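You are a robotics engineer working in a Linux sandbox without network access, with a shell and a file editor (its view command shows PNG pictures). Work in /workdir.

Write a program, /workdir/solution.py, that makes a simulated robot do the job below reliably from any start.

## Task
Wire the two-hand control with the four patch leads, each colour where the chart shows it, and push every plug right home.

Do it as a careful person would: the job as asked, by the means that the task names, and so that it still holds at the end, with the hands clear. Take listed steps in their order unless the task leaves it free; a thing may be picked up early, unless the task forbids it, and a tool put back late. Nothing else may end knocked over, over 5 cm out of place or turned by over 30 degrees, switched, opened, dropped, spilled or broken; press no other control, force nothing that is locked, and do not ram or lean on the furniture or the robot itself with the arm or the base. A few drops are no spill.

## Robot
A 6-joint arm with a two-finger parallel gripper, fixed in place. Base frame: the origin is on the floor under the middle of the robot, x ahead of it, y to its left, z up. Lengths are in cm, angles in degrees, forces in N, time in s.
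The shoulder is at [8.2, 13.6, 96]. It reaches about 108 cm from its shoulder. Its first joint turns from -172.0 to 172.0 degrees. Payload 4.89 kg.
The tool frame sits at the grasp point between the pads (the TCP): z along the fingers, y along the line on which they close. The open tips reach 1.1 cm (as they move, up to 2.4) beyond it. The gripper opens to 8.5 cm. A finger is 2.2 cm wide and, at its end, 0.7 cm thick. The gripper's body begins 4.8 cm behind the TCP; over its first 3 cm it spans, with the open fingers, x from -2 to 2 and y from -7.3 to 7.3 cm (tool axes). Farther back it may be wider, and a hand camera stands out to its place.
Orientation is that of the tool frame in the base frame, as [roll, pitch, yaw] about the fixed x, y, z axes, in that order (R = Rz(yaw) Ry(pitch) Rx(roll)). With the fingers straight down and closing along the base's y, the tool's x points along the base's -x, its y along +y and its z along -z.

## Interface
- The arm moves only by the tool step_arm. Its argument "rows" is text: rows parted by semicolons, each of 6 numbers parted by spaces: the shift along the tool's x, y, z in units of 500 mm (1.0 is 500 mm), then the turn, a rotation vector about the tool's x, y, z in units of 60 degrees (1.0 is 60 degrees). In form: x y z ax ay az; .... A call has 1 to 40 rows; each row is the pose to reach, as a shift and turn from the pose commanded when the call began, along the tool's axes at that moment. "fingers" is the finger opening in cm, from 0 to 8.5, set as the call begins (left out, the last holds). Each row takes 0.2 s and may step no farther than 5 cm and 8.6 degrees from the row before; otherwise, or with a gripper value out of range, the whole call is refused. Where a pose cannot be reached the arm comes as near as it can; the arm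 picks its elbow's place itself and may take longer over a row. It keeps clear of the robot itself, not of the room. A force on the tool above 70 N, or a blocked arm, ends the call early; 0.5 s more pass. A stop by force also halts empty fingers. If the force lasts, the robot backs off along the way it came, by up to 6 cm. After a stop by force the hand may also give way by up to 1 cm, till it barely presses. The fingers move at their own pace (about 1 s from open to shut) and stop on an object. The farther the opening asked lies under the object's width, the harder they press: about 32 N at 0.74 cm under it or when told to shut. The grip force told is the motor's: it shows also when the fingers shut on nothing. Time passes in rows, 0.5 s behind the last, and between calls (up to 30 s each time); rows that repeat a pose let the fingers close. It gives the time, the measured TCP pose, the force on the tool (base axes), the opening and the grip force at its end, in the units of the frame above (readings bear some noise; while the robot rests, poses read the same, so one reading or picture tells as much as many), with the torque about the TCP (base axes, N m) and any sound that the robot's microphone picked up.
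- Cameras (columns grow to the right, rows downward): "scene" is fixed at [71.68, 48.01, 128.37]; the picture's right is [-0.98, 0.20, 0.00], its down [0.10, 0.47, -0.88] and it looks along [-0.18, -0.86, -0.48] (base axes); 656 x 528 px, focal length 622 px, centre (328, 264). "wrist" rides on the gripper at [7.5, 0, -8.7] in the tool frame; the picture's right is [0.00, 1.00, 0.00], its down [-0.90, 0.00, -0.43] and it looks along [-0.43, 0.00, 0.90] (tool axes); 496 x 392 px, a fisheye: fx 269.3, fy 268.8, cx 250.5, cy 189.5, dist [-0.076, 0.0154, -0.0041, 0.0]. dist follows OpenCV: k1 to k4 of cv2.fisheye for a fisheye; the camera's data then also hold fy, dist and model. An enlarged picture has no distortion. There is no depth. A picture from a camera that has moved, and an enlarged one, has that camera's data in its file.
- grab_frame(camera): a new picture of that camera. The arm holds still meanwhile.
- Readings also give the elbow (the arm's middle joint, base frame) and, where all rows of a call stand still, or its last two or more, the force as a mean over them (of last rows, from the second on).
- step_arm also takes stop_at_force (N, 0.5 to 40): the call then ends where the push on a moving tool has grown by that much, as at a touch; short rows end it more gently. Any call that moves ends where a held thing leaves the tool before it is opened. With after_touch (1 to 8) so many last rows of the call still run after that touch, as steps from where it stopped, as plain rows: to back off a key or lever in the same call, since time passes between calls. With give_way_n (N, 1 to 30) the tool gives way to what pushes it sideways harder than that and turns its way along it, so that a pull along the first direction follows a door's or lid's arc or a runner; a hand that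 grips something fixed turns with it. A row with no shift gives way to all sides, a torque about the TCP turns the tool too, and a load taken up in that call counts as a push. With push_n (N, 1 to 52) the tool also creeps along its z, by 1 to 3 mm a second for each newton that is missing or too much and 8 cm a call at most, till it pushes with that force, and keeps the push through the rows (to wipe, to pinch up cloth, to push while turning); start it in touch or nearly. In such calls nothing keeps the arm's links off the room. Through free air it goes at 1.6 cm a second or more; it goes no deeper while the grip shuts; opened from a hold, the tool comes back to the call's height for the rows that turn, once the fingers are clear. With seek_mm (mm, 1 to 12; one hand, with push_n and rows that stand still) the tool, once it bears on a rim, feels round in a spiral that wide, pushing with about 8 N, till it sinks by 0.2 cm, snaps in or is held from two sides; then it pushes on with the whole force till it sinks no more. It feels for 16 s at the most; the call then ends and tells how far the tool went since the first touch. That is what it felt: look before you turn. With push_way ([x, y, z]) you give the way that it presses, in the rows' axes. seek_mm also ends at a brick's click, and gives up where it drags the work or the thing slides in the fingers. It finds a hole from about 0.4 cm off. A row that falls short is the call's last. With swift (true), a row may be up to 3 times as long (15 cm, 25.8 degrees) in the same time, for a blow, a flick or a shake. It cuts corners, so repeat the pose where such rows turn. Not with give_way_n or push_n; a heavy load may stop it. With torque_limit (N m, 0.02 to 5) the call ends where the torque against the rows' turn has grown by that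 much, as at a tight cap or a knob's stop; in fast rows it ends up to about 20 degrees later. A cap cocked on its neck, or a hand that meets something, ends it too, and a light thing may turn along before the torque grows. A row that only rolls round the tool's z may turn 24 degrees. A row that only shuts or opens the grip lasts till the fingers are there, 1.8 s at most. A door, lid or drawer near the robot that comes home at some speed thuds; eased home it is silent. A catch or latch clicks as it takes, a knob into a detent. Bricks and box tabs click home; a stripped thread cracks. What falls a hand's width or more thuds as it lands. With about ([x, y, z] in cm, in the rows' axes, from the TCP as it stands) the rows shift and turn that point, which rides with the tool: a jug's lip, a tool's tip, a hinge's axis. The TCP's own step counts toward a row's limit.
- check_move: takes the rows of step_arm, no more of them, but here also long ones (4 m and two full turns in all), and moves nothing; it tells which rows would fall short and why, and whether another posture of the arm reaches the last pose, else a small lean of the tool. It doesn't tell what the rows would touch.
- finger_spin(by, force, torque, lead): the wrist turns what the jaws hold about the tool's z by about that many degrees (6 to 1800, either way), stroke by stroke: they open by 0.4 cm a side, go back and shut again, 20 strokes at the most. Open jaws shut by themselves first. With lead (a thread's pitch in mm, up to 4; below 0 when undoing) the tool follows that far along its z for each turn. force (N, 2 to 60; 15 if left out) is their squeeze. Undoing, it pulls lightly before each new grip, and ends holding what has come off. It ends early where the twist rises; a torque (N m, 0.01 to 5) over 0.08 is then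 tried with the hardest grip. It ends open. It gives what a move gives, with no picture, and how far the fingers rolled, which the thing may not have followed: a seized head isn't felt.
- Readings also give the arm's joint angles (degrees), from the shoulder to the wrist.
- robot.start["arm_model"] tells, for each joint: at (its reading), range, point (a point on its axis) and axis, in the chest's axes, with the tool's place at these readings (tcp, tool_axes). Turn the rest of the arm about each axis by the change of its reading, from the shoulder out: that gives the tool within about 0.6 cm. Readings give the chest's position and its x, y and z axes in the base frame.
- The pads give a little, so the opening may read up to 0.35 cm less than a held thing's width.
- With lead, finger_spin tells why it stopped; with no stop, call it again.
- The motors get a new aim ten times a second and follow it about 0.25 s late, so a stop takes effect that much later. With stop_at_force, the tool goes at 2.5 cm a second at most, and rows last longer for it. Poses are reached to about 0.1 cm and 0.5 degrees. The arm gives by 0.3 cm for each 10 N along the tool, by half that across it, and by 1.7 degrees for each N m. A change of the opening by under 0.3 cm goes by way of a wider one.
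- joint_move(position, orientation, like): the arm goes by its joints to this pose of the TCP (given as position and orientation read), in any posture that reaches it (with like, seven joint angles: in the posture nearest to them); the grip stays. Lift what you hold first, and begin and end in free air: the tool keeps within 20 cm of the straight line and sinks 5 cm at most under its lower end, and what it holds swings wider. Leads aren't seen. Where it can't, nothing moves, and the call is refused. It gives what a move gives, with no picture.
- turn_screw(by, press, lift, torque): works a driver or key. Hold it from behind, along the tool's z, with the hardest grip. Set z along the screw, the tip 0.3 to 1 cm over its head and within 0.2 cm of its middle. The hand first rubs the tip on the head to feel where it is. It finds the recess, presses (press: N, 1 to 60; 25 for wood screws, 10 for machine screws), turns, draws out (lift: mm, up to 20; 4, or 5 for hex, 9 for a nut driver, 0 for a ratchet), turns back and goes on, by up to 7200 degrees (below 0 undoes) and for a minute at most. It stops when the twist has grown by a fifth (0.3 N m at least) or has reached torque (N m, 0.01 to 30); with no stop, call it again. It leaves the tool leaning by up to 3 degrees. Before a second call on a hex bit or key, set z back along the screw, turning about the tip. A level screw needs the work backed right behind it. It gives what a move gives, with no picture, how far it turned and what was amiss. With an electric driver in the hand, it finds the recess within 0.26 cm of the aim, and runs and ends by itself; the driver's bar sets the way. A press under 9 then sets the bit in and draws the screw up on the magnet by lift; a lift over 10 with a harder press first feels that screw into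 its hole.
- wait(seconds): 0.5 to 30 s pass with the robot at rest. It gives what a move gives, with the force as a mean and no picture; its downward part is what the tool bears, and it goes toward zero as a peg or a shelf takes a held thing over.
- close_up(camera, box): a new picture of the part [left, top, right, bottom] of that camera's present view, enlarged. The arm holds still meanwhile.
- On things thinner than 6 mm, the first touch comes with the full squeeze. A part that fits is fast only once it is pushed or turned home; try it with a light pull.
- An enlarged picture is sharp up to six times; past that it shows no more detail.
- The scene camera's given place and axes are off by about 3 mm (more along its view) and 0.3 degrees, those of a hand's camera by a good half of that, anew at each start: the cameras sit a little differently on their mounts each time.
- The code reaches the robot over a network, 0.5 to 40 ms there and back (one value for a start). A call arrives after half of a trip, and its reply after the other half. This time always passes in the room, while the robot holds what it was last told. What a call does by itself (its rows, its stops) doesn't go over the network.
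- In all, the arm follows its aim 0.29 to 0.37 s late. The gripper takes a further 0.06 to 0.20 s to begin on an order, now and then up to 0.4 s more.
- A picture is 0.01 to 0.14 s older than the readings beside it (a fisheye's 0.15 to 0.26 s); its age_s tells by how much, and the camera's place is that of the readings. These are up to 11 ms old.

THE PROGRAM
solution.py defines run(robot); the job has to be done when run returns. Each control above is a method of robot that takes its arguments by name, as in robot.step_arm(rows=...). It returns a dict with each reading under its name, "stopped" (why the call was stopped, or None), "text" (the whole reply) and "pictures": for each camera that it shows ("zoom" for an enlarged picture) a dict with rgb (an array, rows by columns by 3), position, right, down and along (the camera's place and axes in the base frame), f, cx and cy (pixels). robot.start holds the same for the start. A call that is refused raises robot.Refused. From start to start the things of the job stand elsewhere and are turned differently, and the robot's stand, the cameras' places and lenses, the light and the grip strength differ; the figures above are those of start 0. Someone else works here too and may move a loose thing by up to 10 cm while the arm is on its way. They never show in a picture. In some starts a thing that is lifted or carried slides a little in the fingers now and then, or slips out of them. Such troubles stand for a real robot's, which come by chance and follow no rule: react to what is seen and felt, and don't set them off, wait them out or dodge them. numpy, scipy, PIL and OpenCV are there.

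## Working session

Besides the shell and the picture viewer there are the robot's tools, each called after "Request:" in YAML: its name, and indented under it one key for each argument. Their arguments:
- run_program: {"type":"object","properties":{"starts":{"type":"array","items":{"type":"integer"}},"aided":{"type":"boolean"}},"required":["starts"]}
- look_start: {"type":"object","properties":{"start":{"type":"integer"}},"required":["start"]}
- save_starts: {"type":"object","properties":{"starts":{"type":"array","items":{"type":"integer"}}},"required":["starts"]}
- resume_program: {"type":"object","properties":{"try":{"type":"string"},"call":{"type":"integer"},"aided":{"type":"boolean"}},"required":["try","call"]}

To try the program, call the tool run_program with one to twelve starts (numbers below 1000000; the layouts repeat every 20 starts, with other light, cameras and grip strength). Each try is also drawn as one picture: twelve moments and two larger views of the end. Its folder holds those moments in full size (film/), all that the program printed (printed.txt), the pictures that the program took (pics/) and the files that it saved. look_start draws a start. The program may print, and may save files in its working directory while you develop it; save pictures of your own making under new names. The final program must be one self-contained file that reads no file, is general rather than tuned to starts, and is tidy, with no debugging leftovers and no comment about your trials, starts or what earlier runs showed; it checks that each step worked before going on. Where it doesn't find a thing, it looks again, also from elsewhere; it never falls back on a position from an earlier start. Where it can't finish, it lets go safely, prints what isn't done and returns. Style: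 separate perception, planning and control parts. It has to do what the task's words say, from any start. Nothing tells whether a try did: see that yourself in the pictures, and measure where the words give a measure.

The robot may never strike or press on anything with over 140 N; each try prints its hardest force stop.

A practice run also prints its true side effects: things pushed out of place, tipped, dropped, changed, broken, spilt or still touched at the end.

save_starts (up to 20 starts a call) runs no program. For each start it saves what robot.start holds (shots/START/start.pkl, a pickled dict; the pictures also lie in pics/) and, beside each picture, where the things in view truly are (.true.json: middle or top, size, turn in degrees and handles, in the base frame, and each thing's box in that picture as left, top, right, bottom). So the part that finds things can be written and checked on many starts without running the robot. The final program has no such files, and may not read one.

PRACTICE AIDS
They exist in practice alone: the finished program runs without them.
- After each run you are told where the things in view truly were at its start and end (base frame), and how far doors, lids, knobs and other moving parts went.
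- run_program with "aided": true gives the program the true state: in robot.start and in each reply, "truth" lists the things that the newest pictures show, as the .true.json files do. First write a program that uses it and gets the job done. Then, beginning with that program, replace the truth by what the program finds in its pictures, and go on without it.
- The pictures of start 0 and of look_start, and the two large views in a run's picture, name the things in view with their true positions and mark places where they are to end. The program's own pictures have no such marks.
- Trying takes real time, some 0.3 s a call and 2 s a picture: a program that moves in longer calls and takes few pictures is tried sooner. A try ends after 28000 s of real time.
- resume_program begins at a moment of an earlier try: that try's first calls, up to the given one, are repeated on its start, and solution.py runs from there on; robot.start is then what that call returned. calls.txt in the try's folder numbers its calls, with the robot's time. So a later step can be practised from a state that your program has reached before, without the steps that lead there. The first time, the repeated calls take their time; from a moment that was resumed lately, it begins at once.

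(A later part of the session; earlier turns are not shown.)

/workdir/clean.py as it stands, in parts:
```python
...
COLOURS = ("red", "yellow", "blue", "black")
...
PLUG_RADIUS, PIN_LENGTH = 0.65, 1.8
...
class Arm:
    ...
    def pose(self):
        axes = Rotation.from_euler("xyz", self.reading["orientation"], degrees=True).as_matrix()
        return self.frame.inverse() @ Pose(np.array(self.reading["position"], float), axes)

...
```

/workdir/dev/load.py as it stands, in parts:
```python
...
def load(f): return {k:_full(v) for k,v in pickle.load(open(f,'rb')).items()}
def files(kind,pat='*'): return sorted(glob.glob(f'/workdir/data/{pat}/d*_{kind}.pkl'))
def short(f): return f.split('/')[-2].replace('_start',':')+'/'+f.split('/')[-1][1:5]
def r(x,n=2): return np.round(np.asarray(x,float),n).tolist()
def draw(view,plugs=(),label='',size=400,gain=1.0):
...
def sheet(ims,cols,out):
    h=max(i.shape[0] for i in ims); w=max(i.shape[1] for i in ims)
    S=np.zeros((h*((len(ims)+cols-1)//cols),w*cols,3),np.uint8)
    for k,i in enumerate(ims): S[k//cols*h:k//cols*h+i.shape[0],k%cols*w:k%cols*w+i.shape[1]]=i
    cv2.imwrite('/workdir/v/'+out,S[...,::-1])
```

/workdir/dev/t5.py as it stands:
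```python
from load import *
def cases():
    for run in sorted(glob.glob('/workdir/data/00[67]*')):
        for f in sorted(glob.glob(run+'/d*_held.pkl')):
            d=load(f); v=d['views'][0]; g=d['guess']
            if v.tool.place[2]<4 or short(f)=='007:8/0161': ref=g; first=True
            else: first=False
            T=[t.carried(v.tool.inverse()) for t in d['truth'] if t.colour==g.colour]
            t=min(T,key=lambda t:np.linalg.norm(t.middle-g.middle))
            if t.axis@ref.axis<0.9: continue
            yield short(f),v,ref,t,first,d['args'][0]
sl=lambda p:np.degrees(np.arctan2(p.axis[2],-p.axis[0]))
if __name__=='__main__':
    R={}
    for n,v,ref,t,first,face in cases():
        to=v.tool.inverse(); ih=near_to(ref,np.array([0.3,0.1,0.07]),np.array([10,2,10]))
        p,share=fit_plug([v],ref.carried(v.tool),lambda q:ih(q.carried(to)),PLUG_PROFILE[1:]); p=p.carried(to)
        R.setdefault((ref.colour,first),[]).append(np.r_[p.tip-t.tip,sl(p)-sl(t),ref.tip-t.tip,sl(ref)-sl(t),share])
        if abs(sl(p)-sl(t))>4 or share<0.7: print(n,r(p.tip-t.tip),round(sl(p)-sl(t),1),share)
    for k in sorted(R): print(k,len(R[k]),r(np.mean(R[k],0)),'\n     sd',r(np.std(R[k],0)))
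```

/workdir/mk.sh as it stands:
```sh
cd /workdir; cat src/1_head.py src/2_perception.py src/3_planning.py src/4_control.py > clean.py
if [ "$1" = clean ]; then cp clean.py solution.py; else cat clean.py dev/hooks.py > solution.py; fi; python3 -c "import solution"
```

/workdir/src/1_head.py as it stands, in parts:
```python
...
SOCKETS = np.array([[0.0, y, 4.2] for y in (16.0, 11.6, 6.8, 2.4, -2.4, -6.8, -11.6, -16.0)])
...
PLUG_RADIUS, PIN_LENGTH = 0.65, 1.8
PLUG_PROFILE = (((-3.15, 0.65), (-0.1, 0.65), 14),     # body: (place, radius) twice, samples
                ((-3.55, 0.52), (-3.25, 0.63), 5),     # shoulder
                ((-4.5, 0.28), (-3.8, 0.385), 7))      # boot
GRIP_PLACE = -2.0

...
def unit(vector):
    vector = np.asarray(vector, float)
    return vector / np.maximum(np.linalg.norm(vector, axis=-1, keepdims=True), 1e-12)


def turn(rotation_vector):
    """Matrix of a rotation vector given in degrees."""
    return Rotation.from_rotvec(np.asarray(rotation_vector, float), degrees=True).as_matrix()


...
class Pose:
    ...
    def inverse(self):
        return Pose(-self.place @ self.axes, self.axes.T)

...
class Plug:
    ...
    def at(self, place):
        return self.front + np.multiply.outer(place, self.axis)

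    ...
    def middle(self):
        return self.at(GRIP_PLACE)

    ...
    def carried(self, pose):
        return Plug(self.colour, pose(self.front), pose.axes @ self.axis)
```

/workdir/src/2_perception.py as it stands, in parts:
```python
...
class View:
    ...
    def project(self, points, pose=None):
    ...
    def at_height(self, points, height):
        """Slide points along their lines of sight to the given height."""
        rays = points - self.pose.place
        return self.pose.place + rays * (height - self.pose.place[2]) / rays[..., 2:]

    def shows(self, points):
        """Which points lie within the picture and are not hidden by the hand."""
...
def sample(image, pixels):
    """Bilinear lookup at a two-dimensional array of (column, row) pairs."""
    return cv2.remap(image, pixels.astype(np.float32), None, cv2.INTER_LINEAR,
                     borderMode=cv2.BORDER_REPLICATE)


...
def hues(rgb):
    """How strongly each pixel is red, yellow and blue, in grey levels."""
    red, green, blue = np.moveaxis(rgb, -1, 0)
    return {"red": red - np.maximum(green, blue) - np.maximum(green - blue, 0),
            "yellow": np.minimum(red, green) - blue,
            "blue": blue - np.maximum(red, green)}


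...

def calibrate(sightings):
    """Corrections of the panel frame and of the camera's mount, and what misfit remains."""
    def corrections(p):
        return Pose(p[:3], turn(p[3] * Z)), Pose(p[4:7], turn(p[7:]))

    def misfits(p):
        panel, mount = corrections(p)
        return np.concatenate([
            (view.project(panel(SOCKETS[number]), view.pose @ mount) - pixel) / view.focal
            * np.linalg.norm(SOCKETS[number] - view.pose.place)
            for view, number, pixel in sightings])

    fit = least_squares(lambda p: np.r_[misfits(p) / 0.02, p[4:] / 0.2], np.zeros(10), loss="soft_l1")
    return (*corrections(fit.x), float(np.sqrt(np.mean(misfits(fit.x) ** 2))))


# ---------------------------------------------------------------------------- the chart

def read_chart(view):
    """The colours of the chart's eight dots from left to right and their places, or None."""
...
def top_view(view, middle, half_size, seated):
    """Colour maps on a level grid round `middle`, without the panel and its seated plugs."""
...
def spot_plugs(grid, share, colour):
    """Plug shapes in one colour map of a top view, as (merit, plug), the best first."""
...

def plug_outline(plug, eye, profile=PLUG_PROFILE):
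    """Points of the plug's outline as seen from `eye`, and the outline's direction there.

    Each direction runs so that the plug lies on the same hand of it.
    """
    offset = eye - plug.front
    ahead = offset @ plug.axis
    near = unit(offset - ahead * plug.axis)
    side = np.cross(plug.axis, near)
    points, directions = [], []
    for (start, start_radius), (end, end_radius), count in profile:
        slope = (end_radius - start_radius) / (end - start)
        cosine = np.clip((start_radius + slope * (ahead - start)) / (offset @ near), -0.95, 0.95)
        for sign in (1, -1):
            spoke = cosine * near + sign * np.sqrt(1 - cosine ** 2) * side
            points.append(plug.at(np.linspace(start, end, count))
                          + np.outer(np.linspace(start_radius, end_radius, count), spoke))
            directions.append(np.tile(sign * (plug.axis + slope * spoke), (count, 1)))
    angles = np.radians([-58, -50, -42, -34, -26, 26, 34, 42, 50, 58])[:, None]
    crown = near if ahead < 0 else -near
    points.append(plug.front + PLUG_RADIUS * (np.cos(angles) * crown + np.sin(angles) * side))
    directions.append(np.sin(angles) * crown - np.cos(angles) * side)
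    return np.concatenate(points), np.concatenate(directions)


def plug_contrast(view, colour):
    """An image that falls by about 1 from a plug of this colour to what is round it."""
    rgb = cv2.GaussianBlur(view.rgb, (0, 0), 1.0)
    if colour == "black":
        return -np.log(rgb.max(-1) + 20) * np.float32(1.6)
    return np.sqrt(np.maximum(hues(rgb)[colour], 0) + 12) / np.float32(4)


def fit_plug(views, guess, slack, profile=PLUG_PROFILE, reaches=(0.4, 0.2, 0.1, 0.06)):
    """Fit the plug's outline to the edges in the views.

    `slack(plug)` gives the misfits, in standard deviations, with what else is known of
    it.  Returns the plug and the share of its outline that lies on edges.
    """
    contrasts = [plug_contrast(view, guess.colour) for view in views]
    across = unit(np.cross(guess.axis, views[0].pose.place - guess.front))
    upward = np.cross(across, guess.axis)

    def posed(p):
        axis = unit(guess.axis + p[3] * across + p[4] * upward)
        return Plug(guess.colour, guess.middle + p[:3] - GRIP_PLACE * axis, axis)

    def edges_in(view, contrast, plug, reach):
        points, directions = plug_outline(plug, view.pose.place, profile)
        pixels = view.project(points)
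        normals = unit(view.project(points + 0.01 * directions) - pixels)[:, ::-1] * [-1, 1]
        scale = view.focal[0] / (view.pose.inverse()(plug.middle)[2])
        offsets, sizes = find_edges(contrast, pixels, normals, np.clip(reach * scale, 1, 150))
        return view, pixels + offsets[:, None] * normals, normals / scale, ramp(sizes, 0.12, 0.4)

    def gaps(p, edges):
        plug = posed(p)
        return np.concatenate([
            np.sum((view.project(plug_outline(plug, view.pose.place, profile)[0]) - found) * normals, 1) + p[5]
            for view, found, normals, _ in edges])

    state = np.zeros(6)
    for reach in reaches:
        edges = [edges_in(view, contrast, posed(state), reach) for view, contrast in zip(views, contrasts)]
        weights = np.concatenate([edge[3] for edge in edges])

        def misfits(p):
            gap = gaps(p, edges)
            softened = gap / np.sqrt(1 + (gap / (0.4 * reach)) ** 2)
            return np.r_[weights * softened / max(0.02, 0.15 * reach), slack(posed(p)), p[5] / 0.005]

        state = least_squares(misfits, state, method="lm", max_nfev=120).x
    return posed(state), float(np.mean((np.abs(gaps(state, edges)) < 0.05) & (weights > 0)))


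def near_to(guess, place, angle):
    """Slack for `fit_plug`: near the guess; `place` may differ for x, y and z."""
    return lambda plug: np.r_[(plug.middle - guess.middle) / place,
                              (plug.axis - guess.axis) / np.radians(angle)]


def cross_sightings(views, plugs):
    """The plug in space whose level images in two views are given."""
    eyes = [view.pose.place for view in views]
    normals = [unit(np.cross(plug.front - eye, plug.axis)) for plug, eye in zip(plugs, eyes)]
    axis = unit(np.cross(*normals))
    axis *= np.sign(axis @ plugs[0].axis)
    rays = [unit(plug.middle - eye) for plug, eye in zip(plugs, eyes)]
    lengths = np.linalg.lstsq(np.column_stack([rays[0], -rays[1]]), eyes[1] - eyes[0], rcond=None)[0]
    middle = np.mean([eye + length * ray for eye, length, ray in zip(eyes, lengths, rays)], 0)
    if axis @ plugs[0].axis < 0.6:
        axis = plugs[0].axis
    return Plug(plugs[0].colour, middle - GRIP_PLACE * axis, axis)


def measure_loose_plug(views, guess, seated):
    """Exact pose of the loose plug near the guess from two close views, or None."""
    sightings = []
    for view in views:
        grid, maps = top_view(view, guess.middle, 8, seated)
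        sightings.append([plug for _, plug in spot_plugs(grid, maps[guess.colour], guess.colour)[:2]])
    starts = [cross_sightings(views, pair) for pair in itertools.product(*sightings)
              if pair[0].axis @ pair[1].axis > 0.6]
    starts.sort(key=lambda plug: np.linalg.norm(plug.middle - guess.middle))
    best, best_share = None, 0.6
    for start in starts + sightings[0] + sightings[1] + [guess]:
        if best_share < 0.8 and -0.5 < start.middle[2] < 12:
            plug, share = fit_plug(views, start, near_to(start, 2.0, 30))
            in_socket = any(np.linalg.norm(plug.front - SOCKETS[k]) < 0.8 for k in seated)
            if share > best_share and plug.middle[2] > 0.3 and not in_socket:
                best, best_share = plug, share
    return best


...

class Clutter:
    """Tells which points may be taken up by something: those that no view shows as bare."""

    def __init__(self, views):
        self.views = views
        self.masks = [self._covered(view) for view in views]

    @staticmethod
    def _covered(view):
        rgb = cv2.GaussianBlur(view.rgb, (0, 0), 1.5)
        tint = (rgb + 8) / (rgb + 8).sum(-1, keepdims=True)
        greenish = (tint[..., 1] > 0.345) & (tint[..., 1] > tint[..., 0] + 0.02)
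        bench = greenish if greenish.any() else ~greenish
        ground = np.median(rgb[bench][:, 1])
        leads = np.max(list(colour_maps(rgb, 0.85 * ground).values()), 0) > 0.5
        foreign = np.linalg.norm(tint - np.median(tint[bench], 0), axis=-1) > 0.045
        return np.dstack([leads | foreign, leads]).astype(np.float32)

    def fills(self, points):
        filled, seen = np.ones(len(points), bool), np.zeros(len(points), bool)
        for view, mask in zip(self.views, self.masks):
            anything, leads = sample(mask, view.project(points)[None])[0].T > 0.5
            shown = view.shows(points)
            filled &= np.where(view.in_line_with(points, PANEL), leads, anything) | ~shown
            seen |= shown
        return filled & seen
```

View /workdir/v/p1.png

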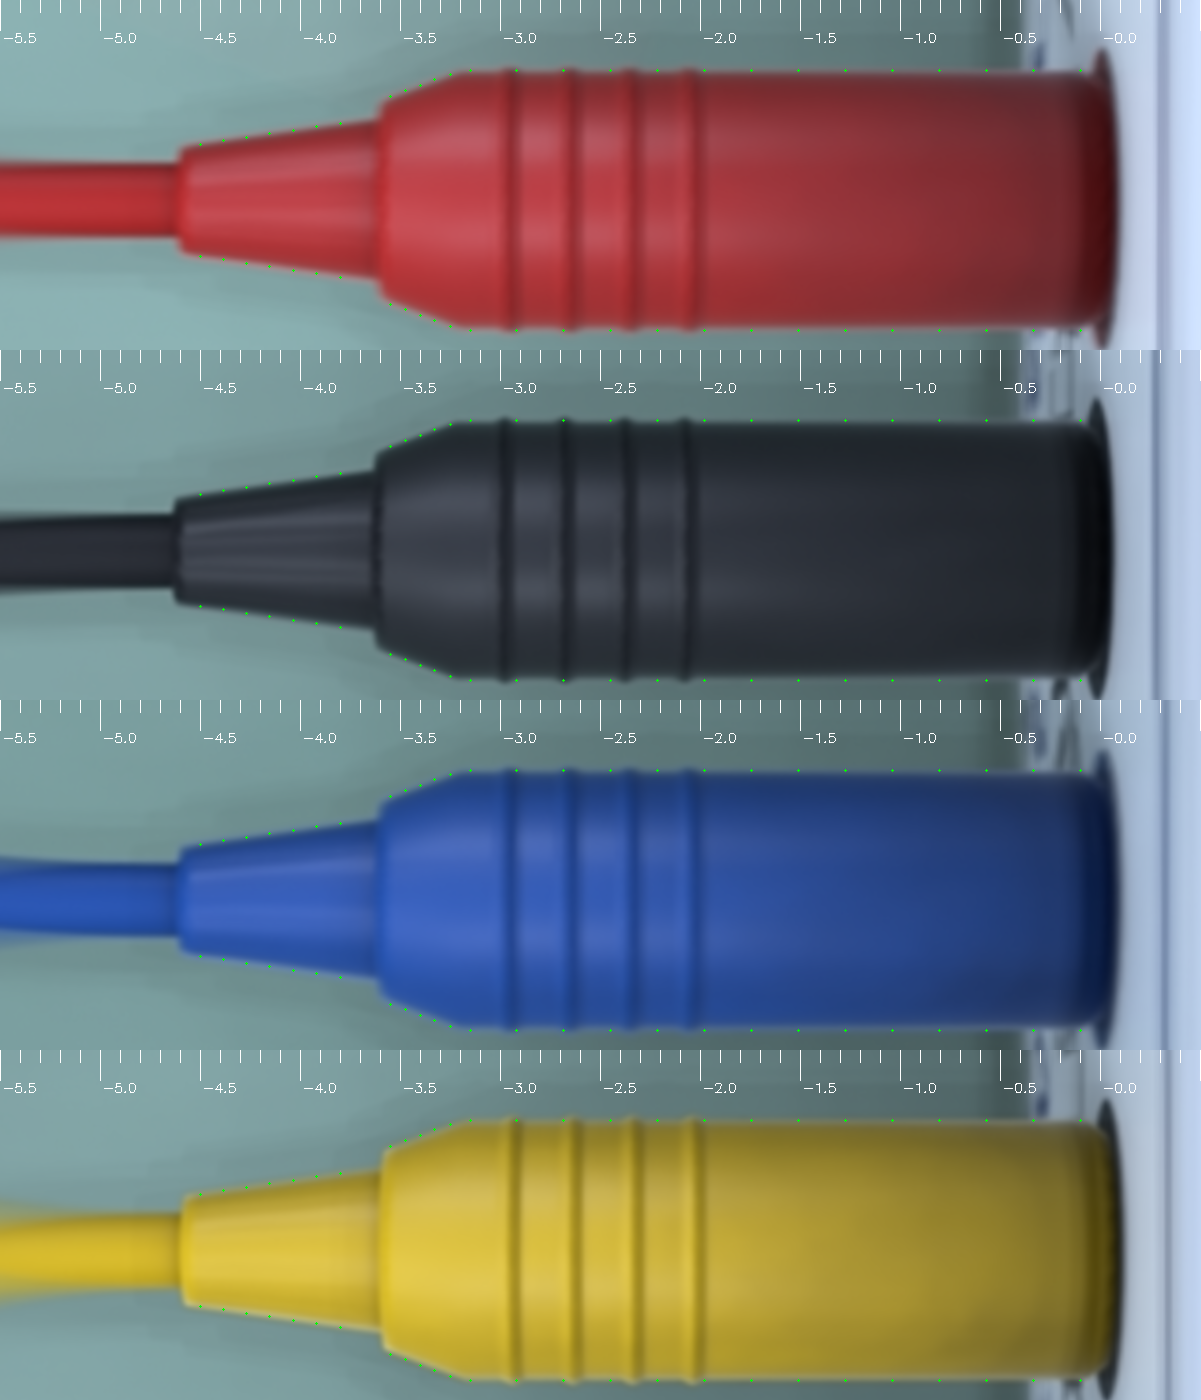

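```bash
cd /workdir && python3 - <<'E'
p='src/2_perception.py'; s=open(p).read()
old=s[s.index("    angles = np.radians([-58"):s.index("    return np.concatenate(points), np.concatenate(directions)")]
s=s.replace(old,'''    for place, radius, facing, angles in PLUG_RIMS:
        angles = np.radians(np.r_[angles, np.negative(angles)])[:, None]
        crown = near * facing * np.sign(place - ahead)
        points.append(plug.at(place) + radius * (np.cos(angles) * crown + np.sin(angles) * side))
        directions.append(facing * (np.sin(angles) * crown - np.cos(angles) * side))
''')
s=s.replace("profile=PLUG_PROFILE, reaches=(0.4, 0.2, 0.1, 0.06)):","profile=PLUG_PROFILE, reaches=(0.4, 0.2, 0.1, 0.06), infl=0.005):").replace("p[5] / 0.005","p[5] / infl")
open(p,'w').write(s)
p='src/1_head.py'; s=open(p).read()
s=s.replace('''GRIP_PLACE = -2.0''','''PLUG_RIMS = ((-0.08, 0.65, 1, (26, 34, 42, 50, 58)),    # place, radius, way it faces, sample angles
             (-3.6, 0.5, -1, (62, 68)),
             (-4.6, 0.27, -1, (54, 62)))
GRIP_PLACE = -2.0''').replace("(-0.1, 0.65), 14)","(-0.2, 0.65), 14)")
open(p,'w').write(s)
E
sh mk.sh; cd dev; cat > t7.py <<'E'
from t5 import *
K=list(cases())
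for infl in (0.005,0.05):
    R={}
    for n,v,ref,t,first,face in K:
        to=v.tool.inverse(); ih=near_to(ref,np.array([0.3,0.1,0.04]),np.array([10,2,10]))
        p,share=fit_plug([v],ref.carried(v.tool),lambda q:ih(q.carried(to)),PLUG_PROFILE[1:],infl=infl); p=p.carried(to)
        R.setdefault((ref.colour,first),[]).append(np.r_[p.tip-t.tip,sl(p)-sl(t),p.middle[2]-ref.middle[2],share])
        if infl>.01 and (abs(sl(p)-sl(t))>4.5 or share<0.7): print(n,r(p.tip-t.tip),round(sl(p)-sl(t),1),share)
    for k in sorted(R): print(k,len(R[k]),r(np.mean(R[k],0)),'     sd',r(np.std(R[k],0)))
E
time python3 t7.py
```

```text
('black', False) 24 [-0.08, -0.03, 0.07, -0.81, 0.01, 0.96]      sd [0.09, 0.08, 0.19, 2.78, 0.01, 0.04]
('black', True) 14 [-0.07, -0.0, 0.28, 2.69, 0.01, 0.88]      sd [0.11, 0.07, 0.11, 1.44, 0.01, 0.06]
('blue', False) 14 [0.02, 0.0, 0.1, 1.24, -0.0, 0.99]      sd [0.09, 0.07, 0.05, 0.64, 0.0, 0.02]
('blue', True) 14 [-0.01, 0.0, 0.06, 0.77, -0.0, 1.0]      sd [0.09, 0.07, 0.07, 0.43, 0.0, 0.01]
('red', False) 33 [-0.02, -0.02, 0.15, 1.94, 0.01, 0.99]      sd [0.13, 0.07, 0.08, 0.71, 0.0, 0.03]
('red', True) 16 [-0.03, -0.02, 0.12, 1.4, 0.01, 0.99]      sd [0.09, 0.09, 0.05, 0.43, 0.0, 0.05]
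('yellow', False) 21 [-0.05, -0.02, 0.14, 1.17, -0.0, 1.0]      sd [0.08, 0.07, 0.04, 0.74, 0.01, 0.0]
('yellow', True) 15 [-0.03, -0.0, 0.1, 0.74, -0.0, 0.98]      sd [0.07, 0.08, 0.06, 0.6, 0.0, 0.09]
007:2/0044 [-0.19, 0.08, -0.45] -8.6 0.9047619047619048
007:3/0279 [-0.06, 0.1, 0.12] 1.4 0.6428571428571429
007:7/0104 [-0.17, -0.05, -0.51] -10.2 0.8809523809523809
('black', False) 24 [-0.06, -0.03, 0.03, -1.31, 0.0, 0.96]      sd [0.1, 0.08, 0.17, 2.58, 0.0, 0.04]
('black', True) 14 [-0.04, -0.0, 0.06, -0.44, 0.0, 0.94]      sd [0.1, 0.08, 0.1, 1.31, 0.0, 0.04]
('blue', False) 14 [0.01, 0.0, 0.11, 1.4, 0.0, 0.99]      sd [0.09, 0.07, 0.06, 0.6, 0.0, 0.02]
('blue', True) 14 [-0.02, 0.0, 0.07, 0.9, 0.0, 1.0]      sd [0.09, 0.07, 0.07, 0.42, 0.0, 0.01]
('red', False) 33 [-0.01, -0.02, 0.11, 1.41, 0.0, 0.99]      sd [0.12, 0.07, 0.1, 0.51, 0.0, 0.03]
('red', True) 16 [-0.02, -0.02, 0.09, 1.04, 0.0, 0.99]      sd [0.09, 0.09, 0.06, 0.35, 0.0, 0.03]
('yellow', False) 21 [-0.06, -0.02, 0.15, 1.27, -0.0, 1.0]      sd [0.08, 0.07, 0.04, 0.74, 0.0, 0.0]
('yellow', True) 15 [-0.03, -0.0, 0.11, 0.85, 0.0, 0.98]      sd [0.07, 0.08, 0.06, 0.54, 0.0, 0.09]
real	0m20.771s
user	0m20.292s
sys	0m0.648s
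```

```bash
cd /workdir/dev; cat > t8.py <<'E'
from load import *
import collections
TP=collections.defaultdict(list); FP=collections.defaultdict(list); miss=[]
for f in files('survey',sys.argv[1] if len(sys.argv)>1 else '*'):
    d=load(f); v=d['views'][0]; spot=d['spot']
    if d['colours']==['blue'] and spot[1]>30 and int(short(f)[-4:])%5: continue
    grid,maps=top_view(v,np.r_[spot[:2],PLUG_RADIUS],24,d['seated'])
    for c in COLOURS:
        T=[t for t in d['truth'] if t.colour==c and not (t.front[0]>-0.5 and abs(t.front[1])<17 and t.front[2]>3.5)]
        hit=set()
        for m,p in spot_plugs(grid,maps[c],c):
            k=[i for i,t in enumerate(T) if np.linalg.norm(v.at_height(t.at(-1.5),0.65)-p.middle)<2]
            if k: hit.add(k[0]); TP[c].append(m); 
            else: FP[c].append((round(m,2),r(p.middle[:2],0),short(f)))
            if k and (m<0.75 or T[k[0]].axis@p.axis<0.9): print('weak',short(f),c,round(m,2),r(p.middle[:2]-spot[:2],0),round(T[k[0]].axis@p.axis,2))
        for i,t in enumerate(T):
            if i not in hit and np.abs(t.middle[:2]-spot[:2]).max()<16 and v.shows(t.at([-4,0])).all(): miss.append((short(f),c,r(t.middle,0),r(spot[:2],0)))
for c in COLOURS: print(c,len(TP[c]),r(np.percentile(TP[c],[0,5,25,50,100])),'FP',len(FP[c]),sorted(FP[c],reverse=True)[:7])
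print(miss)
E
time python3 t8.py
```

```text
weak 007:13/0093 yellow 0.64 [9.0, 24.0] 1.0
weak 007:14/0047 blue 0.69 [10.0, -23.0] 1.0
weak 007:14/0364 yellow 1.0 [5.0, -20.0] -1.0
weak 007:14/0366 yellow 0.99 [-0.0, 0.0] -1.0
weak 007:2/0024 black 0.82 [-17.0, 21.0] -0.99
weak 007:2/0028 blue 0.65 [6.0, -23.0] 0.99
weak 007:2/0055 red 0.65 [-3.0, 24.0] 1.0
weak 007:3/0021 black 0.93 [-12.0, 5.0] -1.0
weak 007:8/0058 blue 0.66 [9.0, -24.0] 1.0
weak 007:8/0120 yellow 0.75 [11.0, 24.0] 1.0
red 46 [0.65, 0.86, 0.98, 1.0, 1.0] FP 35 [(0.86, [30.0, 21.0], '007:8/0460'), (0.83, [37.0, 2.0], '007:3/0222'), (0.82, [30.0, 2.0], '007:7/0192'), (0.82, [30.0, 2.0], '007:7/0174'), (0.81, [36.0, 17.0], '007:3/0222'), (0.81, [30.0, 2.0], '007:7/0154'), (0.8, [28.0, 18.0], '007:8/0533')]
yellow 84 [0.64, 0.98, 1.0, 1.0, 1.0] FP 74 [(0.84, [2.0, 28.0], '007:8/0261'), (0.84, [2.0, 28.0], '007:8/0027'), (0.83, [2.0, 28.0], '007:8/0369'), (0.83, [2.0, 28.0], '007:8/0338'), (0.82, [29.0, -29.0], '007:7/0174'), (0.82, [29.0, -29.0], '007:7/0154'), (0.81, [29.0, -29.0], '007:7/0192')]
blue 68 [0.65, 0.85, 0.98, 0.99, 1.0] FP 130 [(0.79, [38.0, -6.0], '007:3/0222'), (0.78, [32.0, -4.0], '007:8/0533'), (0.77, [29.0, 11.0], '007:8/0533'), (0.77, [29.0, -21.0], '007:7/0174'), (0.77, [29.0, -21.0], '007:7/0154'), (0.77, [2.0, -27.0], '007:13/0016'), (0.76, [30.0, -6.0], '007:7/0192')]
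black 42 [0.79, 0.86, 0.96, 0.98, 1.0] FP 112 [(0.8, [29.0, -36.0], '007:7/0174'), (0.8, [29.0, -36.0], '007:7/0154'), (0.8, [-29.0, 26.0], '007:3/0145'), (0.8, [-30.0, 29.0], '007:8/0525'), (0.79, [31.0, 3.0], '007:8/0533'), (0.79, [29.0, -37.0], '007:7/0192'), (0.79, [-26.0, 24.0], '007:14/0630')]
[]
real	1m9.191s
user	1m5.801s
sys	0m3.675s
```

```bash
cd /workdir/dev; cat > t9.py <<'E'
from load import *
ims=[]
for n in ['007:13/22','007:13/64','007:3/121','007:8/35']:
    run,c=n.split('/'); d=load(f"/workdir/data/{run.replace(':','_start')}/d{int(c):04d}_loose.pkl")
    g=d['guess']; p,share=fit_plug(d['views'],g,near_to(g,2.0,30))
    for v in d['views']: ims.append(draw(v,[p],size=800,gain=1.5)[200:600,200:600])
    print(n,share)
    for v in d['views']:
        rgb=cv2.GaussianBlur(v.rgb,(0,0),1.0); t=(rgb[...,1]-0.5*(rgb[...,0]+rgb[...,2]))/(rgb[...,1]+10)
        ims.append(np.dstack([cv2.resize(np.clip(100+t*900,0,255).astype(np.uint8),(800,800))[200:600,200:600]]*3))
sheet(ims,4,'b1.png')
E
python3 t9.py
```

```text
007:13/22 0.7714285714285715
007:13/64 0.8357142857142857
007:3/121 0.7071428571428572
007:8/35 0.8071428571428572
```

View /workdir/v/b1.png

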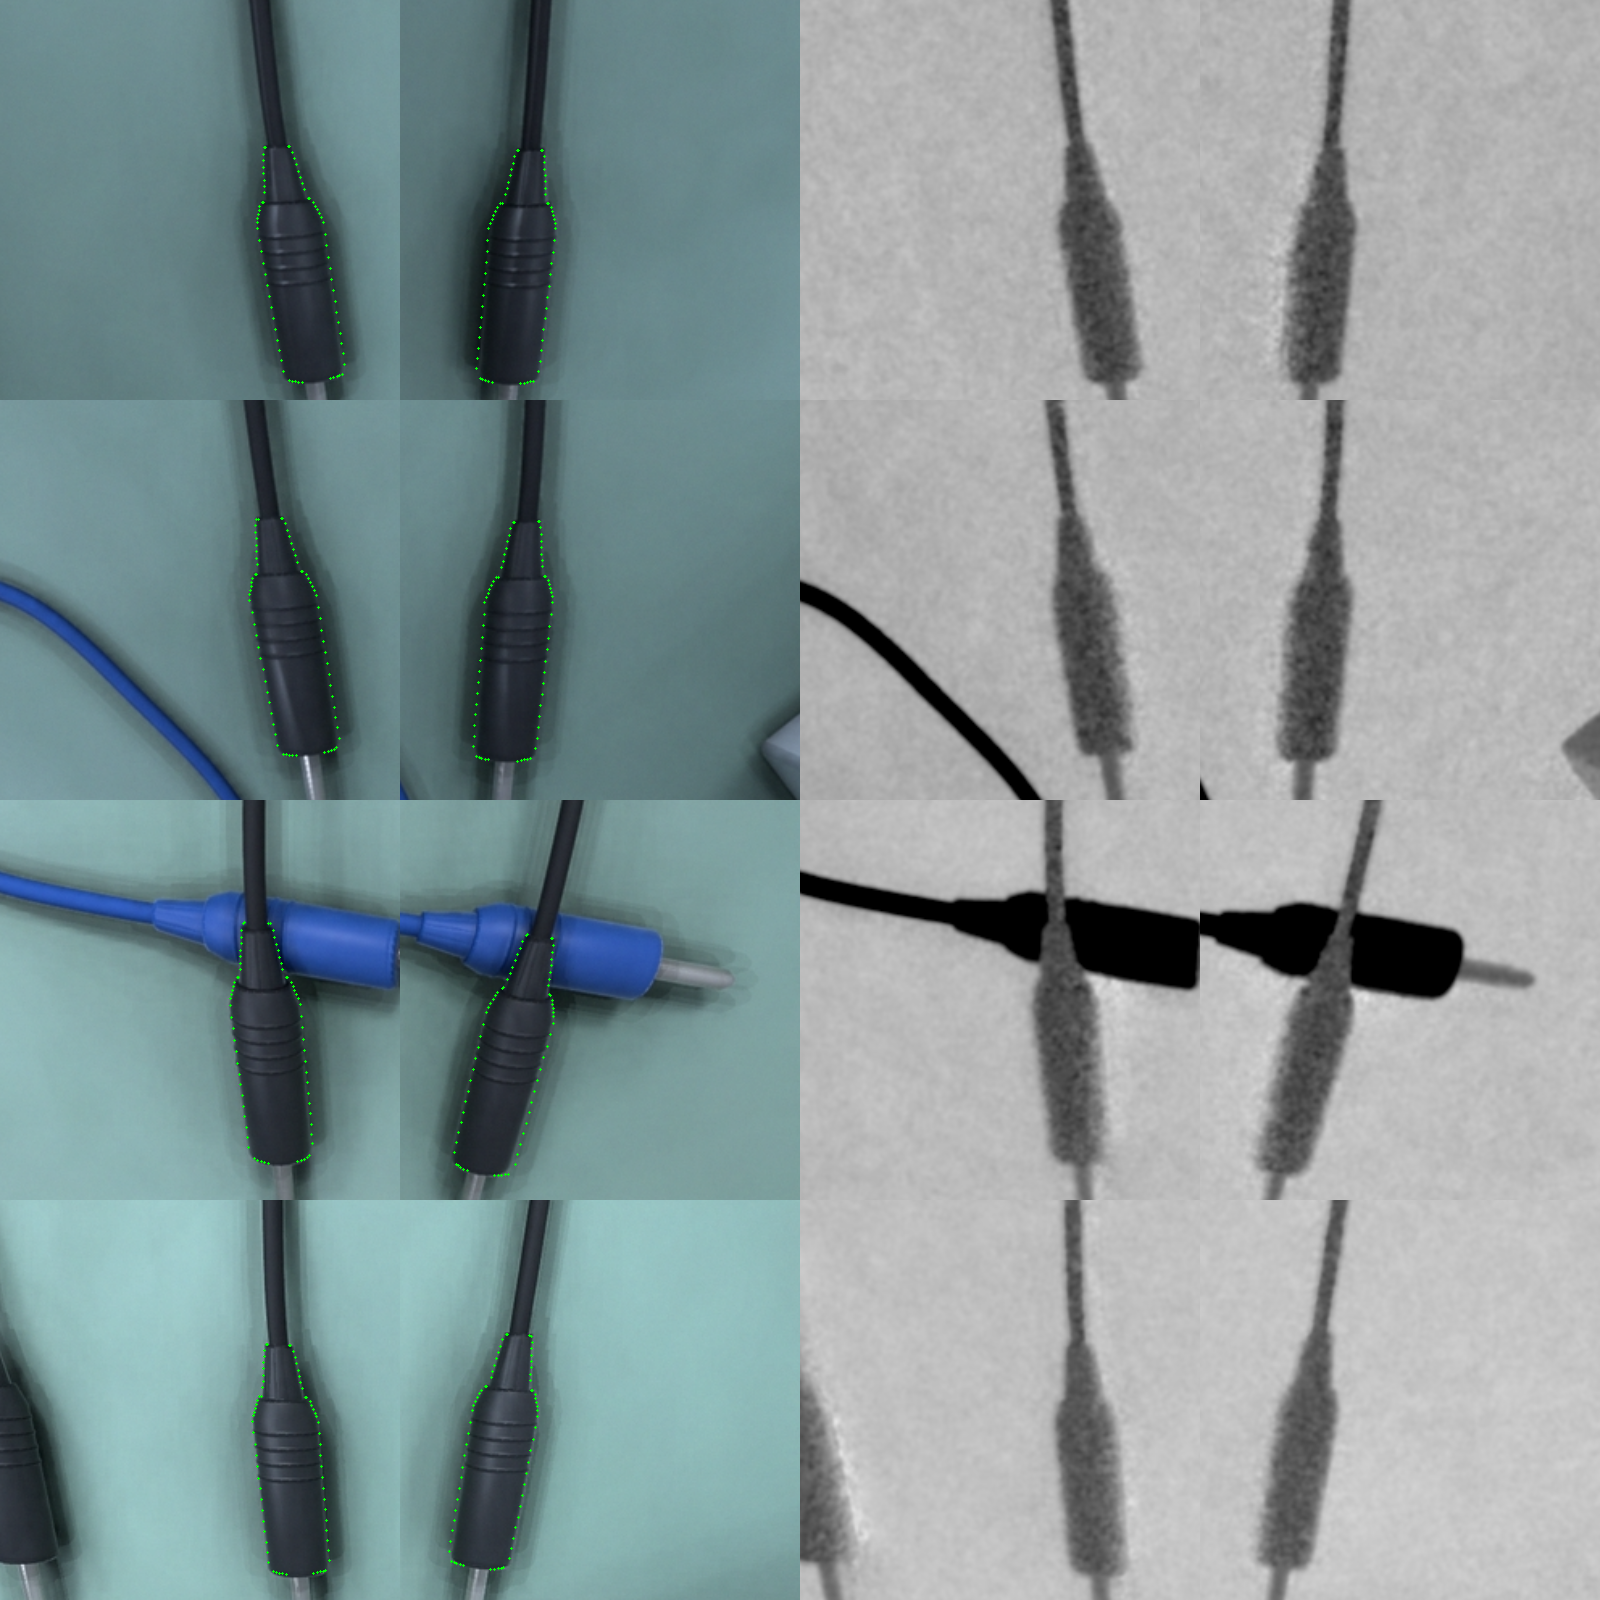

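```bash
cd /workdir/dev; cat > t10.py <<'E'
from t5 import *
old=C.plug_contrast
def mk(a,b,lo):
    def f(view,colour):
        if colour!='black': return old(view,colour)
        rgb=cv2.GaussianBlur(view.rgb,(0,0),1.0); R,G,B=np.moveaxis(rgb,-1,0)
        return (-a*np.log(rgb.max(-1)+20)-b*np.maximum((G-0.5*(R+B))/(G+10),lo)).astype(np.float32)
    return f
L=[d for d in map(load,files('loose')) if d['guess'].colour=='black']
H=[k for k in cases() if k[2].colour=='black']
S=[d for d in map(load,files('seat')) if d['guess'].colour=='black']
for a,b,lo in((1.6,0,0),(1.0,6,0),(1.0,6,-0.03),(0.7,9,-0.03),(0.7,9,0)):
    C.plug_contrast=mk(a,b,lo); E=[]
    for d in L:
        g=d['guess']; p,share=fit_plug(d['views'],g,near_to(g,2.0,30)); t=min([t for t in d['truth'] if t.colour=='black'],key=lambda t:np.linalg.norm(t.middle-g.middle))
        E.append([(p.middle-t.middle)[2],np.degrees(p.axis[2]-t.axis[2]),share])
    print((a,b,lo),'loose',r(np.mean(E,0)),r(np.std(E,0)),r(np.min(E,0)[2])); R={}
    for n,v,ref,t,first,face in H:
        to=v.tool.inverse(); ih=near_to(ref,np.array([0.3,0.1,0.04]),np.array([10,2,10]))
        p,share=fit_plug([v],ref.carried(v.tool),lambda q:ih(q.carried(to)),PLUG_PROFILE[1:],infl=0.05); p=p.carried(to)
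        R.setdefault((first,face),[]).append(np.r_[(p.tip-t.tip)[2],sl(p)-sl(t),share])
    for k in sorted(R): print('   held',k,r(np.mean(R[k],0)),r(np.std(R[k],0)))
    E=[]
    for d in S:
        h=d['guess']; p,share=fit_plug(d['views'],h,near_to(h,np.array([1.0,0.1,0.03]),2)); E.append([p.front[0],share])
    print('   seat',r(np.mean(E,0)),r(np.std(E,0)),r(np.min(E,0)))
E
python3 t10.py
```

```text
(1.6, 0, 0) loose [-0.11, -1.5, 0.81] [0.05, 0.85, 0.08] 0.59
   held (False, False) [0.1, -0.27, 0.98] [0.06, 0.56, 0.02]
   held (False, True) [-0.07, -2.77, 0.93] [0.22, 3.44, 0.03]
   held (True, False) [0.06, -0.44, 0.94] [0.1, 1.31, 0.04]
   seat [0.07, 0.86] [0.03, 0.02] [-0.02, 0.81]
(1.0, 6, 0) loose [-0.1, -1.46, 0.79] [0.07, 0.61, 0.06] 0.66
   held (False, False) [0.11, -0.12, 0.98] [0.06, 0.62, 0.02]
   held (False, True) [-0.06, -2.71, 0.94] [0.23, 3.5, 0.03]
   held (True, False) [0.0, -1.31, 0.97] [0.07, 0.99, 0.02]
   seat [0.07, 0.88] [0.03, 0.02] [-0.01, 0.81]
(1.0, 6, -0.03) loose [-0.11, -1.35, 0.78] [0.07, 0.75, 0.06] 0.64
   held (False, False) [0.08, -0.52, 0.97] [0.12, 1.42, 0.03]
   held (False, True) [-0.06, -2.68, 0.94] [0.23, 3.55, 0.02]
   held (True, False) [0.01, -1.26, 0.97] [0.07, 1.07, 0.03]
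   seat [0.07, 0.88] [0.03, 0.02] [-0.01, 0.81]
(0.7, 9, -0.03) loose [-0.12, -1.48, 0.75] [0.08, 0.7, 0.07] 0.65
   held (False, False) [0.07, -0.7, 0.96] [0.19, 2.5, 0.04]
   held (False, True) [-0.04, -2.29, 0.94] [0.24, 3.66, 0.03]
   held (True, False) [0.02, -1.01, 0.96] [0.12, 1.75, 0.03]
   seat [0.08, 0.88] [0.03, 0.03] [-0.01, 0.76]
(0.7, 9, 0) loose [-0.1, -1.57, 0.76] [0.07, 0.67, 0.07] 0.66
   held (False, False) [0.1, -0.27, 0.96] [0.11, 1.88, 0.07]
   held (False, True) [-0.05, -2.44, 0.93] [0.24, 3.71, 0.03]
   held (True, False) [0.02, -1.01, 0.96] [0.08, 1.33, 0.03]
   seat [0.08, 0.88] [0.03, 0.03] [-0.01, 0.76]
```

```bash
cd /workdir/dev; cat > t11.py <<'E'
from load import *
ims=[]
for n in sys.argv[2:]:
    run,c=n.split('/'); f=glob.glob(f"/workdir/data/{run.replace(':','_start')}/d{int(c):04d}_*.pkl")[0]; d=load(f)
    out=d['out'] if isinstance(d['out'],list) else [d['out']]
    out=[o[1] if isinstance(o,(tuple,list)) else o for o in out]
    for v in d['views']: ims.append(draw(v,out if v.fisheye is None else [],n,size=496 if v.fisheye is not None else 400,gain=1.25))
sheet(ims,3,sys.argv[1])
E
python3 t11.py c1.png 007:3/247 007:3/251 007:8/120 007:8/124
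```

```text
(no output)
```

View /workdir/v/c1.png

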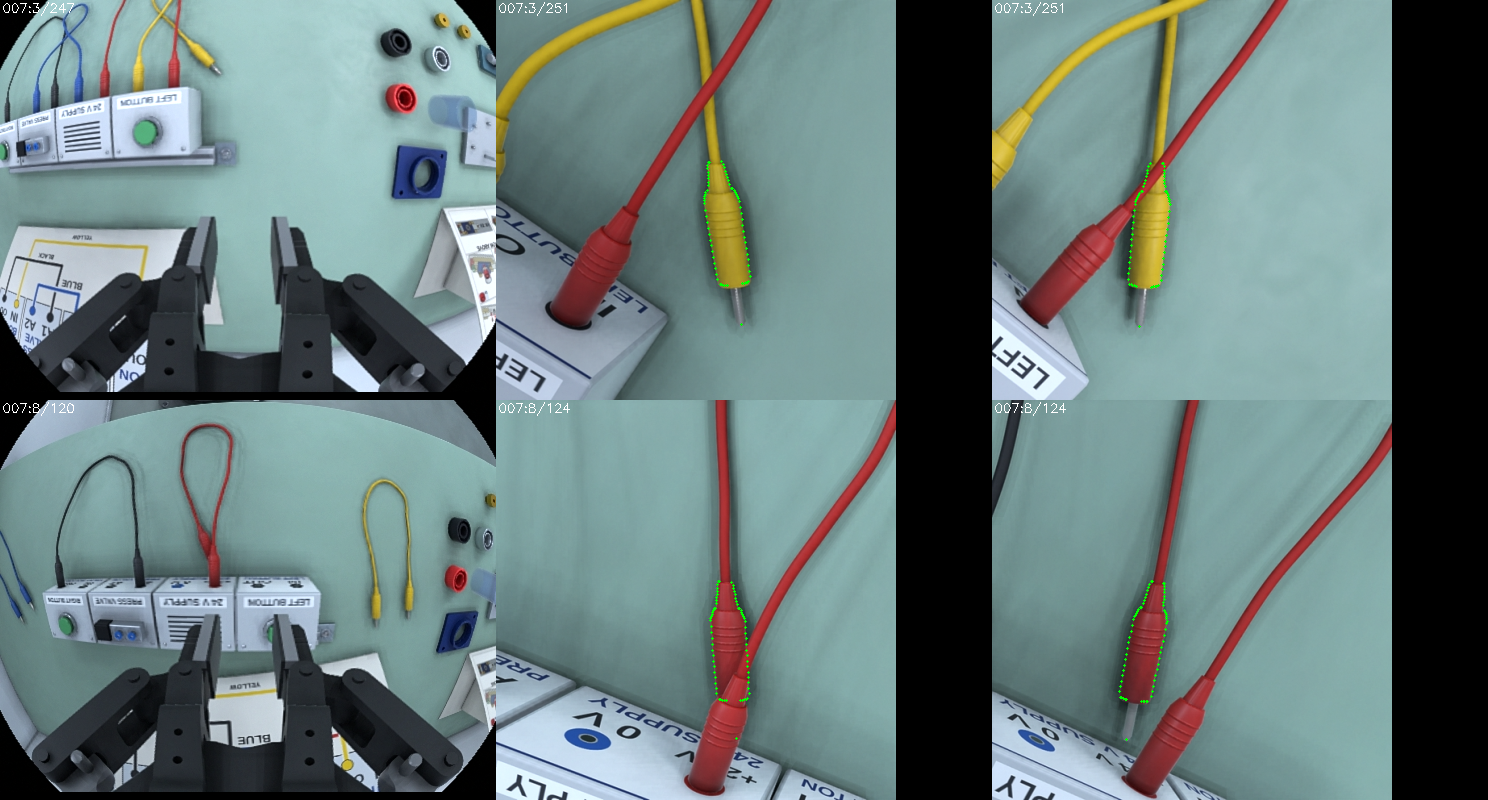

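```bash
cd /workdir && cp -r src /workdir/dev/src_v1 && python3 - <<'E'
def sub(s,a,b,new):
    i=s.index(a); j=s.index(b,i); return s[:i]+new+s[j:]
def rep(s,a,b):
    assert s.count(a)==1,(a,s.count(a)); return s.replace(a,b)
# ---------------- head
p='src/1_head.py'; s=open(p).read()
s=sub(s,"PLUG_PROFILE =","GRIP_PLACE =",'''PLUG_SIDES = {"body": ((-3.15, 0.65), (-0.2, 0.65), 14),        # (place, radius) twice, samples
              "shoulder": ((-3.55, 0.52), (-3.25, 0.63), 5),
              "boot": ((-4.5, 0.28), (-3.8, 0.385), 7)}
PLUG_RIMS = {"front": (-0.08, 0.65, 1, (26, 34, 42, 50, 58)),   # place, radius, facing, sample angles
             "back": (-3.6, 0.5, -1, (62, 68)),
             "end": (-4.6, 0.27, -1, (54, 62))}
''')
open(p,'w').write(s)
# ---------------- perception
p='src/2_perception.py'; s=open(p).read()
s=sub(s,"def calibrate","# ---------------------------------------------------------------------------- the chart",'''def calibrate(sightings):
    """Corrections of the panel frame and of the camera's mount, and how many sightings agree."""
    def corrections(p):
        return Pose(p[:3], turn(p[3] * Z)), Pose(p[4:7], turn(p[7:]))

    def misfits(p):
        panel, mount = corrections(p)
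        return np.array([(view.project(panel(SOCKETS[number]), view.pose @ mount) - pixel) / view.focal
                         * np.linalg.norm(SOCKETS[number] - view.pose.place)
                         for view, number, pixel in sightings])

    state = np.zeros(10)
    for loss in ("soft_l1", "cauchy"):
        state = least_squares(lambda p: np.r_[misfits(p).ravel() / 0.02, p[4:] / 0.2], state,
                              loss=loss, f_scale=2).x
    return (*corrections(state), int(np.sum(np.linalg.norm(misfits(state), axis=1) < 0.08)))


''')
s=sub(s,"def plug_outline","def plug_contrast",'''def plug_outline(plug, eye, without=None):
    """Points of the plug's outline as seen from `eye`, and the outline's direction there.

    Each direction runs so that the plug lies on the same hand of it.
    """
    offset = eye - plug.front
    ahead = offset @ plug.axis
    near = unit(offset - ahead * plug.axis)
    side = np.cross(plug.axis, near)
    parts = []
    for name, ((start, start_radius), (end, end_radius), count) in PLUG_SIDES.items():
        slope = (end_radius - start_radius) / (end - start)
        cosine = np.clip((start_radius + slope * (ahead - start)) / (offset @ near), -0.95, 0.95)
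        for sign in (1, -1):
            spoke = cosine * near + sign * np.sqrt(1 - cosine ** 2) * side
            parts.append((name, plug.at(np.linspace(start, end, count))
                          + np.outer(np.linspace(start_radius, end_radius, count), spoke),
                          np.tile(sign * (plug.axis + slope * spoke), (count, 1))))
    for name, (place, radius, facing, angles) in PLUG_RIMS.items():
        angles = np.radians(np.r_[angles, np.negative(angles)])[:, None]
        crown = near * facing * np.sign(place - ahead)
        parts.append((name, plug.at(place) + radius * (np.cos(angles) * crown + np.sin(angles) * side),
                      facing * (np.sin(angles) * crown - np.cos(angles) * side)))
    _, points, directions = zip(*(part for part in parts if part[0] != without))
    return np.concatenate(points), np.concatenate(directions)


''')
s=sub(s,"def fit_plug","    contrasts =",'''def has_its_colour(view, plug):
    rgb = sample(view.rgb, view.project(plug.at(np.linspace(-4.4, -2.8, 17)))[None])[0]
    tints = {name: np.median(hue / (rgb.max(-1) + 12)) for name, hue in hues(rgb).items()}
    tints["black"] = 0.24
    return max(tints, key=tints.get) == plug.colour


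def fit_plug(views, guess, slack, without=None):
    """Fit the plug's outline, less the part named in `without`, to the edges in the views.

    `slack(plug)` gives the misfits, in standard deviations, with what else is known of
    it.  Returns the plug and the share of its outline that lies on edges.
    """
''')
s=s.replace("view.pose.place, profile)","view.pose.place, without)")
s=rep(s,"for reach in reaches:","for reach in (0.4, 0.2, 0.1, 0.06):")
s=rep(s,"p[5] / infl","p[5] / 0.03")
s=rep(s,"    return posed(state), float(np.mean((np.abs(gaps(state, edges)) < 0.05) & (weights > 0)))",
'''    share = np.mean((np.abs(gaps(state, edges)) < 0.05) & (weights > 0))
    return posed(state), float(share * any(has_its_colour(view, posed(state)) for view in views))''')
s=sub(s,"    best, best_share = None, 0.6","class Clutter",'''
    def fit(start):
        near = near_to(start, 2.0, 30)
        plug, share = fit_plug(views, start, lambda plug: np.r_[
            near(plug), np.minimum(plug.at([-3.2, 0.0])[:, 2] - PLUG_RADIUS + 0.02, 0) / 0.01])
        return plug, share * all(np.linalg.norm(plug.front - SOCKETS[k]) > 0.8 for k in seated)

    return best_fit((fit(start) for start in starts + sightings[0] + sightings[1] + [guess]
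                     if -0.5 < start.middle[2] < 12), least=0.55, enough=0.8)


def measure_held_plug(view, held, touch=None):
    """The plug between the fingers, in the tool frame, or None.

    `held` is how it last lay, and `touch` a pose of the hand in which its tip met the face.
    """
    to_tool = view.tool.inverse()

    def fit(slide, swing):
        axis = turn(swing * Y) @ held.axis
        start = Plug(held.colour, held.middle + (slide - GRIP_PLACE) * axis, axis)
        near = near_to(start, np.array([0.3, 0.1, 0.05]), np.array([10, 2, 10]))

        def slack(plug):
            plug = plug.carried(to_tool)
            return np.r_[near(plug), 0 if touch is None else touch(plug.tip)[0] / 0.05]

        plug, share = fit_plug([view], start.carried(view.tool), slack, without="body")
        return plug.carried(to_tool), share - 0.05 * (slide != 0 or swing != 0)

    return best_fit(itertools.starmap(fit, itertools.product((0, -0.7, 0.7), (0, -16, 16, -32, 32))),
                    least=0.55, enough=0.85)


def measure_seated_plug(view, colour, socket):
    """The plug that sticks in the socket, however deep, or None."""
    def fit(short):
        start = Plug(colour, socket - short * X, X)
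        return fit_plug([view], start, near_to(start, np.array([1.0, 0.1, 0.03]), 2), without="front")

    return best_fit(map(fit, (0, 0.5, 1.0, 1.5)), least=0.65, enough=0.9)


''')
s=rep(s,"def cross_sightings",'''def best_fit(fits, least, enough):
    """The plug of the best of these fits, or None; stops at one whose share is `enough`."""
    best = None
    for plug, share in fits:
        if share > least:
            best, least = plug, share
        if share >= enough:
            break
    return best


def cross_sightings''')
open(p,'w').write(s)
E
sh mk.sh; cd dev; cat > t12.py <<'E'
from t5 import *
import time
sh=[]; f0=C.fit_plug
def g(*a,**k):
    o=f0(*a,**k); sh.append(round(o[1],2)); return o
C.fit_plug=g
pat=sys.argv[1] if len(sys.argv)>1 else '*'
R={}; FP=[]
for f in files('loose',pat):
    d=load(f); gs=d['guess']
    T=[t for t in d['truth'] if t.colour==gs.colour and np.linalg.norm(t.middle[:2]-gs.middle[:2])<4]
    if not T and len(FP)>25: continue
    sh.clear(); p=measure_loose_plug(d['views'],gs,d['seated'])
    if not T: FP.append(max(sh)); continue
    if p is None: print('loose miss',short(f),sh); continue
    t=min(T,key=lambda t:np.linalg.norm(t.middle-p.middle))
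    R.setdefault(gs.colour,[]).append(np.r_[(p.at(-.9)-t.at(-.9))@p.axis,p.at(-.9)[2]-t.at(-.9)[2],np.degrees(p.axis[2]-t.axis[2]),max(sh)])
for k in R: print('loose',k,len(R[k]),r(np.mean(R[k],0)),r(np.std(R[k],0)),np.min(R[k],0)[-1])
print('FP',sorted(FP)[-5:]); R={}
for f in files('seat',pat):
    d=load(f); h=d['guess']; sh.clear(); p=measure_seated_plug(d['views'][0],h.colour,h.front)
    R.setdefault(h.colour,[]).append([p.front[0],max(sh)])
for k in R: print('seat',k,len(R[k]),r(np.mean(R[k],0)),r(np.std(R[k],0)),r(np.min(R[k],0)))
R={}
for n,v,ref,t,first,face in cases():
    if face: continue
    sh.clear(); p=measure_held_plug(v,ref)
    if p is None or abs(sl(p)-sl(t))>3 or len(sh)>1: print(n,p and r(p.tip-t.tip),p and round(sl(p)-sl(t),1),sh)
    if p: R.setdefault((ref.colour,first),[]).append(np.r_[p.tip-t.tip,sl(p)-sl(t),max(sh)])
for k in sorted(R): print(k,len(R[k]),r(np.mean(R[k],0)),'     sd',r(np.std(R[k],0)))
E
time python3 t12.py
```

```text
loose red 16 [0.05, -0.03, -0.18, 0.96] [0.08, 0.06, 0.23, 0.03] 0.86
loose black 17 [0.04, -0.06, -0.25, 0.91] [0.08, 0.06, 0.44, 0.06] 0.7
loose blue 14 [0.06, -0.04, -0.03, 0.97] [0.07, 0.05, 0.12, 0.03] 0.91
loose yellow 17 [0.03, -0.04, -0.05, 0.94] [0.06, 0.08, 0.22, 0.05] 0.84
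FP [0.47, 0.47, 0.47, 0.47, 0.49]
seat red 34 [0.01, 1.0] [0.03, 0.0] [-0.04, 1.0]
seat black 34 [-0.02, 1.0] [0.04, 0.0] [-0.12, 0.98]
seat blue 24 [0.0, 1.0] [0.02, 0.0] [-0.03, 1.0]
seat yellow 34 [-0.01, 1.0] [0.03, 0.0] [-0.07, 1.0]
007:3/0128 [0.12, 0.08, -0.15] -3.2 [0.86]
007:3/0279 [-0.05, 0.1, 0.12] 1.4 [0.64, 0.64, 0.64, 0.48, 0.64, 0.6, 0.67, 0.64, 0.4, 0.57, 0.5, 0.4, 0.57, 0.4, 0.45]
('black', False) 14 [-0.07, -0.05, 0.1, -0.22, 0.98]      sd [0.08, 0.07, 0.05, 0.6, 0.03]
('black', True) 14 [-0.05, -0.0, 0.08, -0.22, 0.94]      sd [0.1, 0.08, 0.08, 1.02, 0.04]
('blue', False) 12 [-0.0, -0.01, 0.13, 1.38, 0.99]      sd [0.09, 0.07, 0.06, 0.65, 0.03]
('blue', True) 14 [-0.02, 0.0, 0.07, 0.89, 1.0]      sd [0.09, 0.07, 0.07, 0.41, 0.01]
('red', False) 15 [-0.01, -0.01, 0.12, 1.65, 0.99]      sd [0.12, 0.06, 0.09, 0.56, 0.03]
('red', True) 16 [-0.02, -0.02, 0.09, 1.05, 0.99]      sd [0.09, 0.09, 0.06, 0.35, 0.03]
('yellow', False) 14 [-0.04, -0.0, 0.14, 1.23, 1.0]      sd [0.09, 0.07, 0.04, 0.65, 0.0]
('yellow', True) 15 [-0.03, -0.0, 0.11, 0.84, 0.98]      sd [0.07, 0.08, 0.06, 0.54, 0.08]
real	2m2.289s
user	2m1.031s
sys	0m0.641s
```

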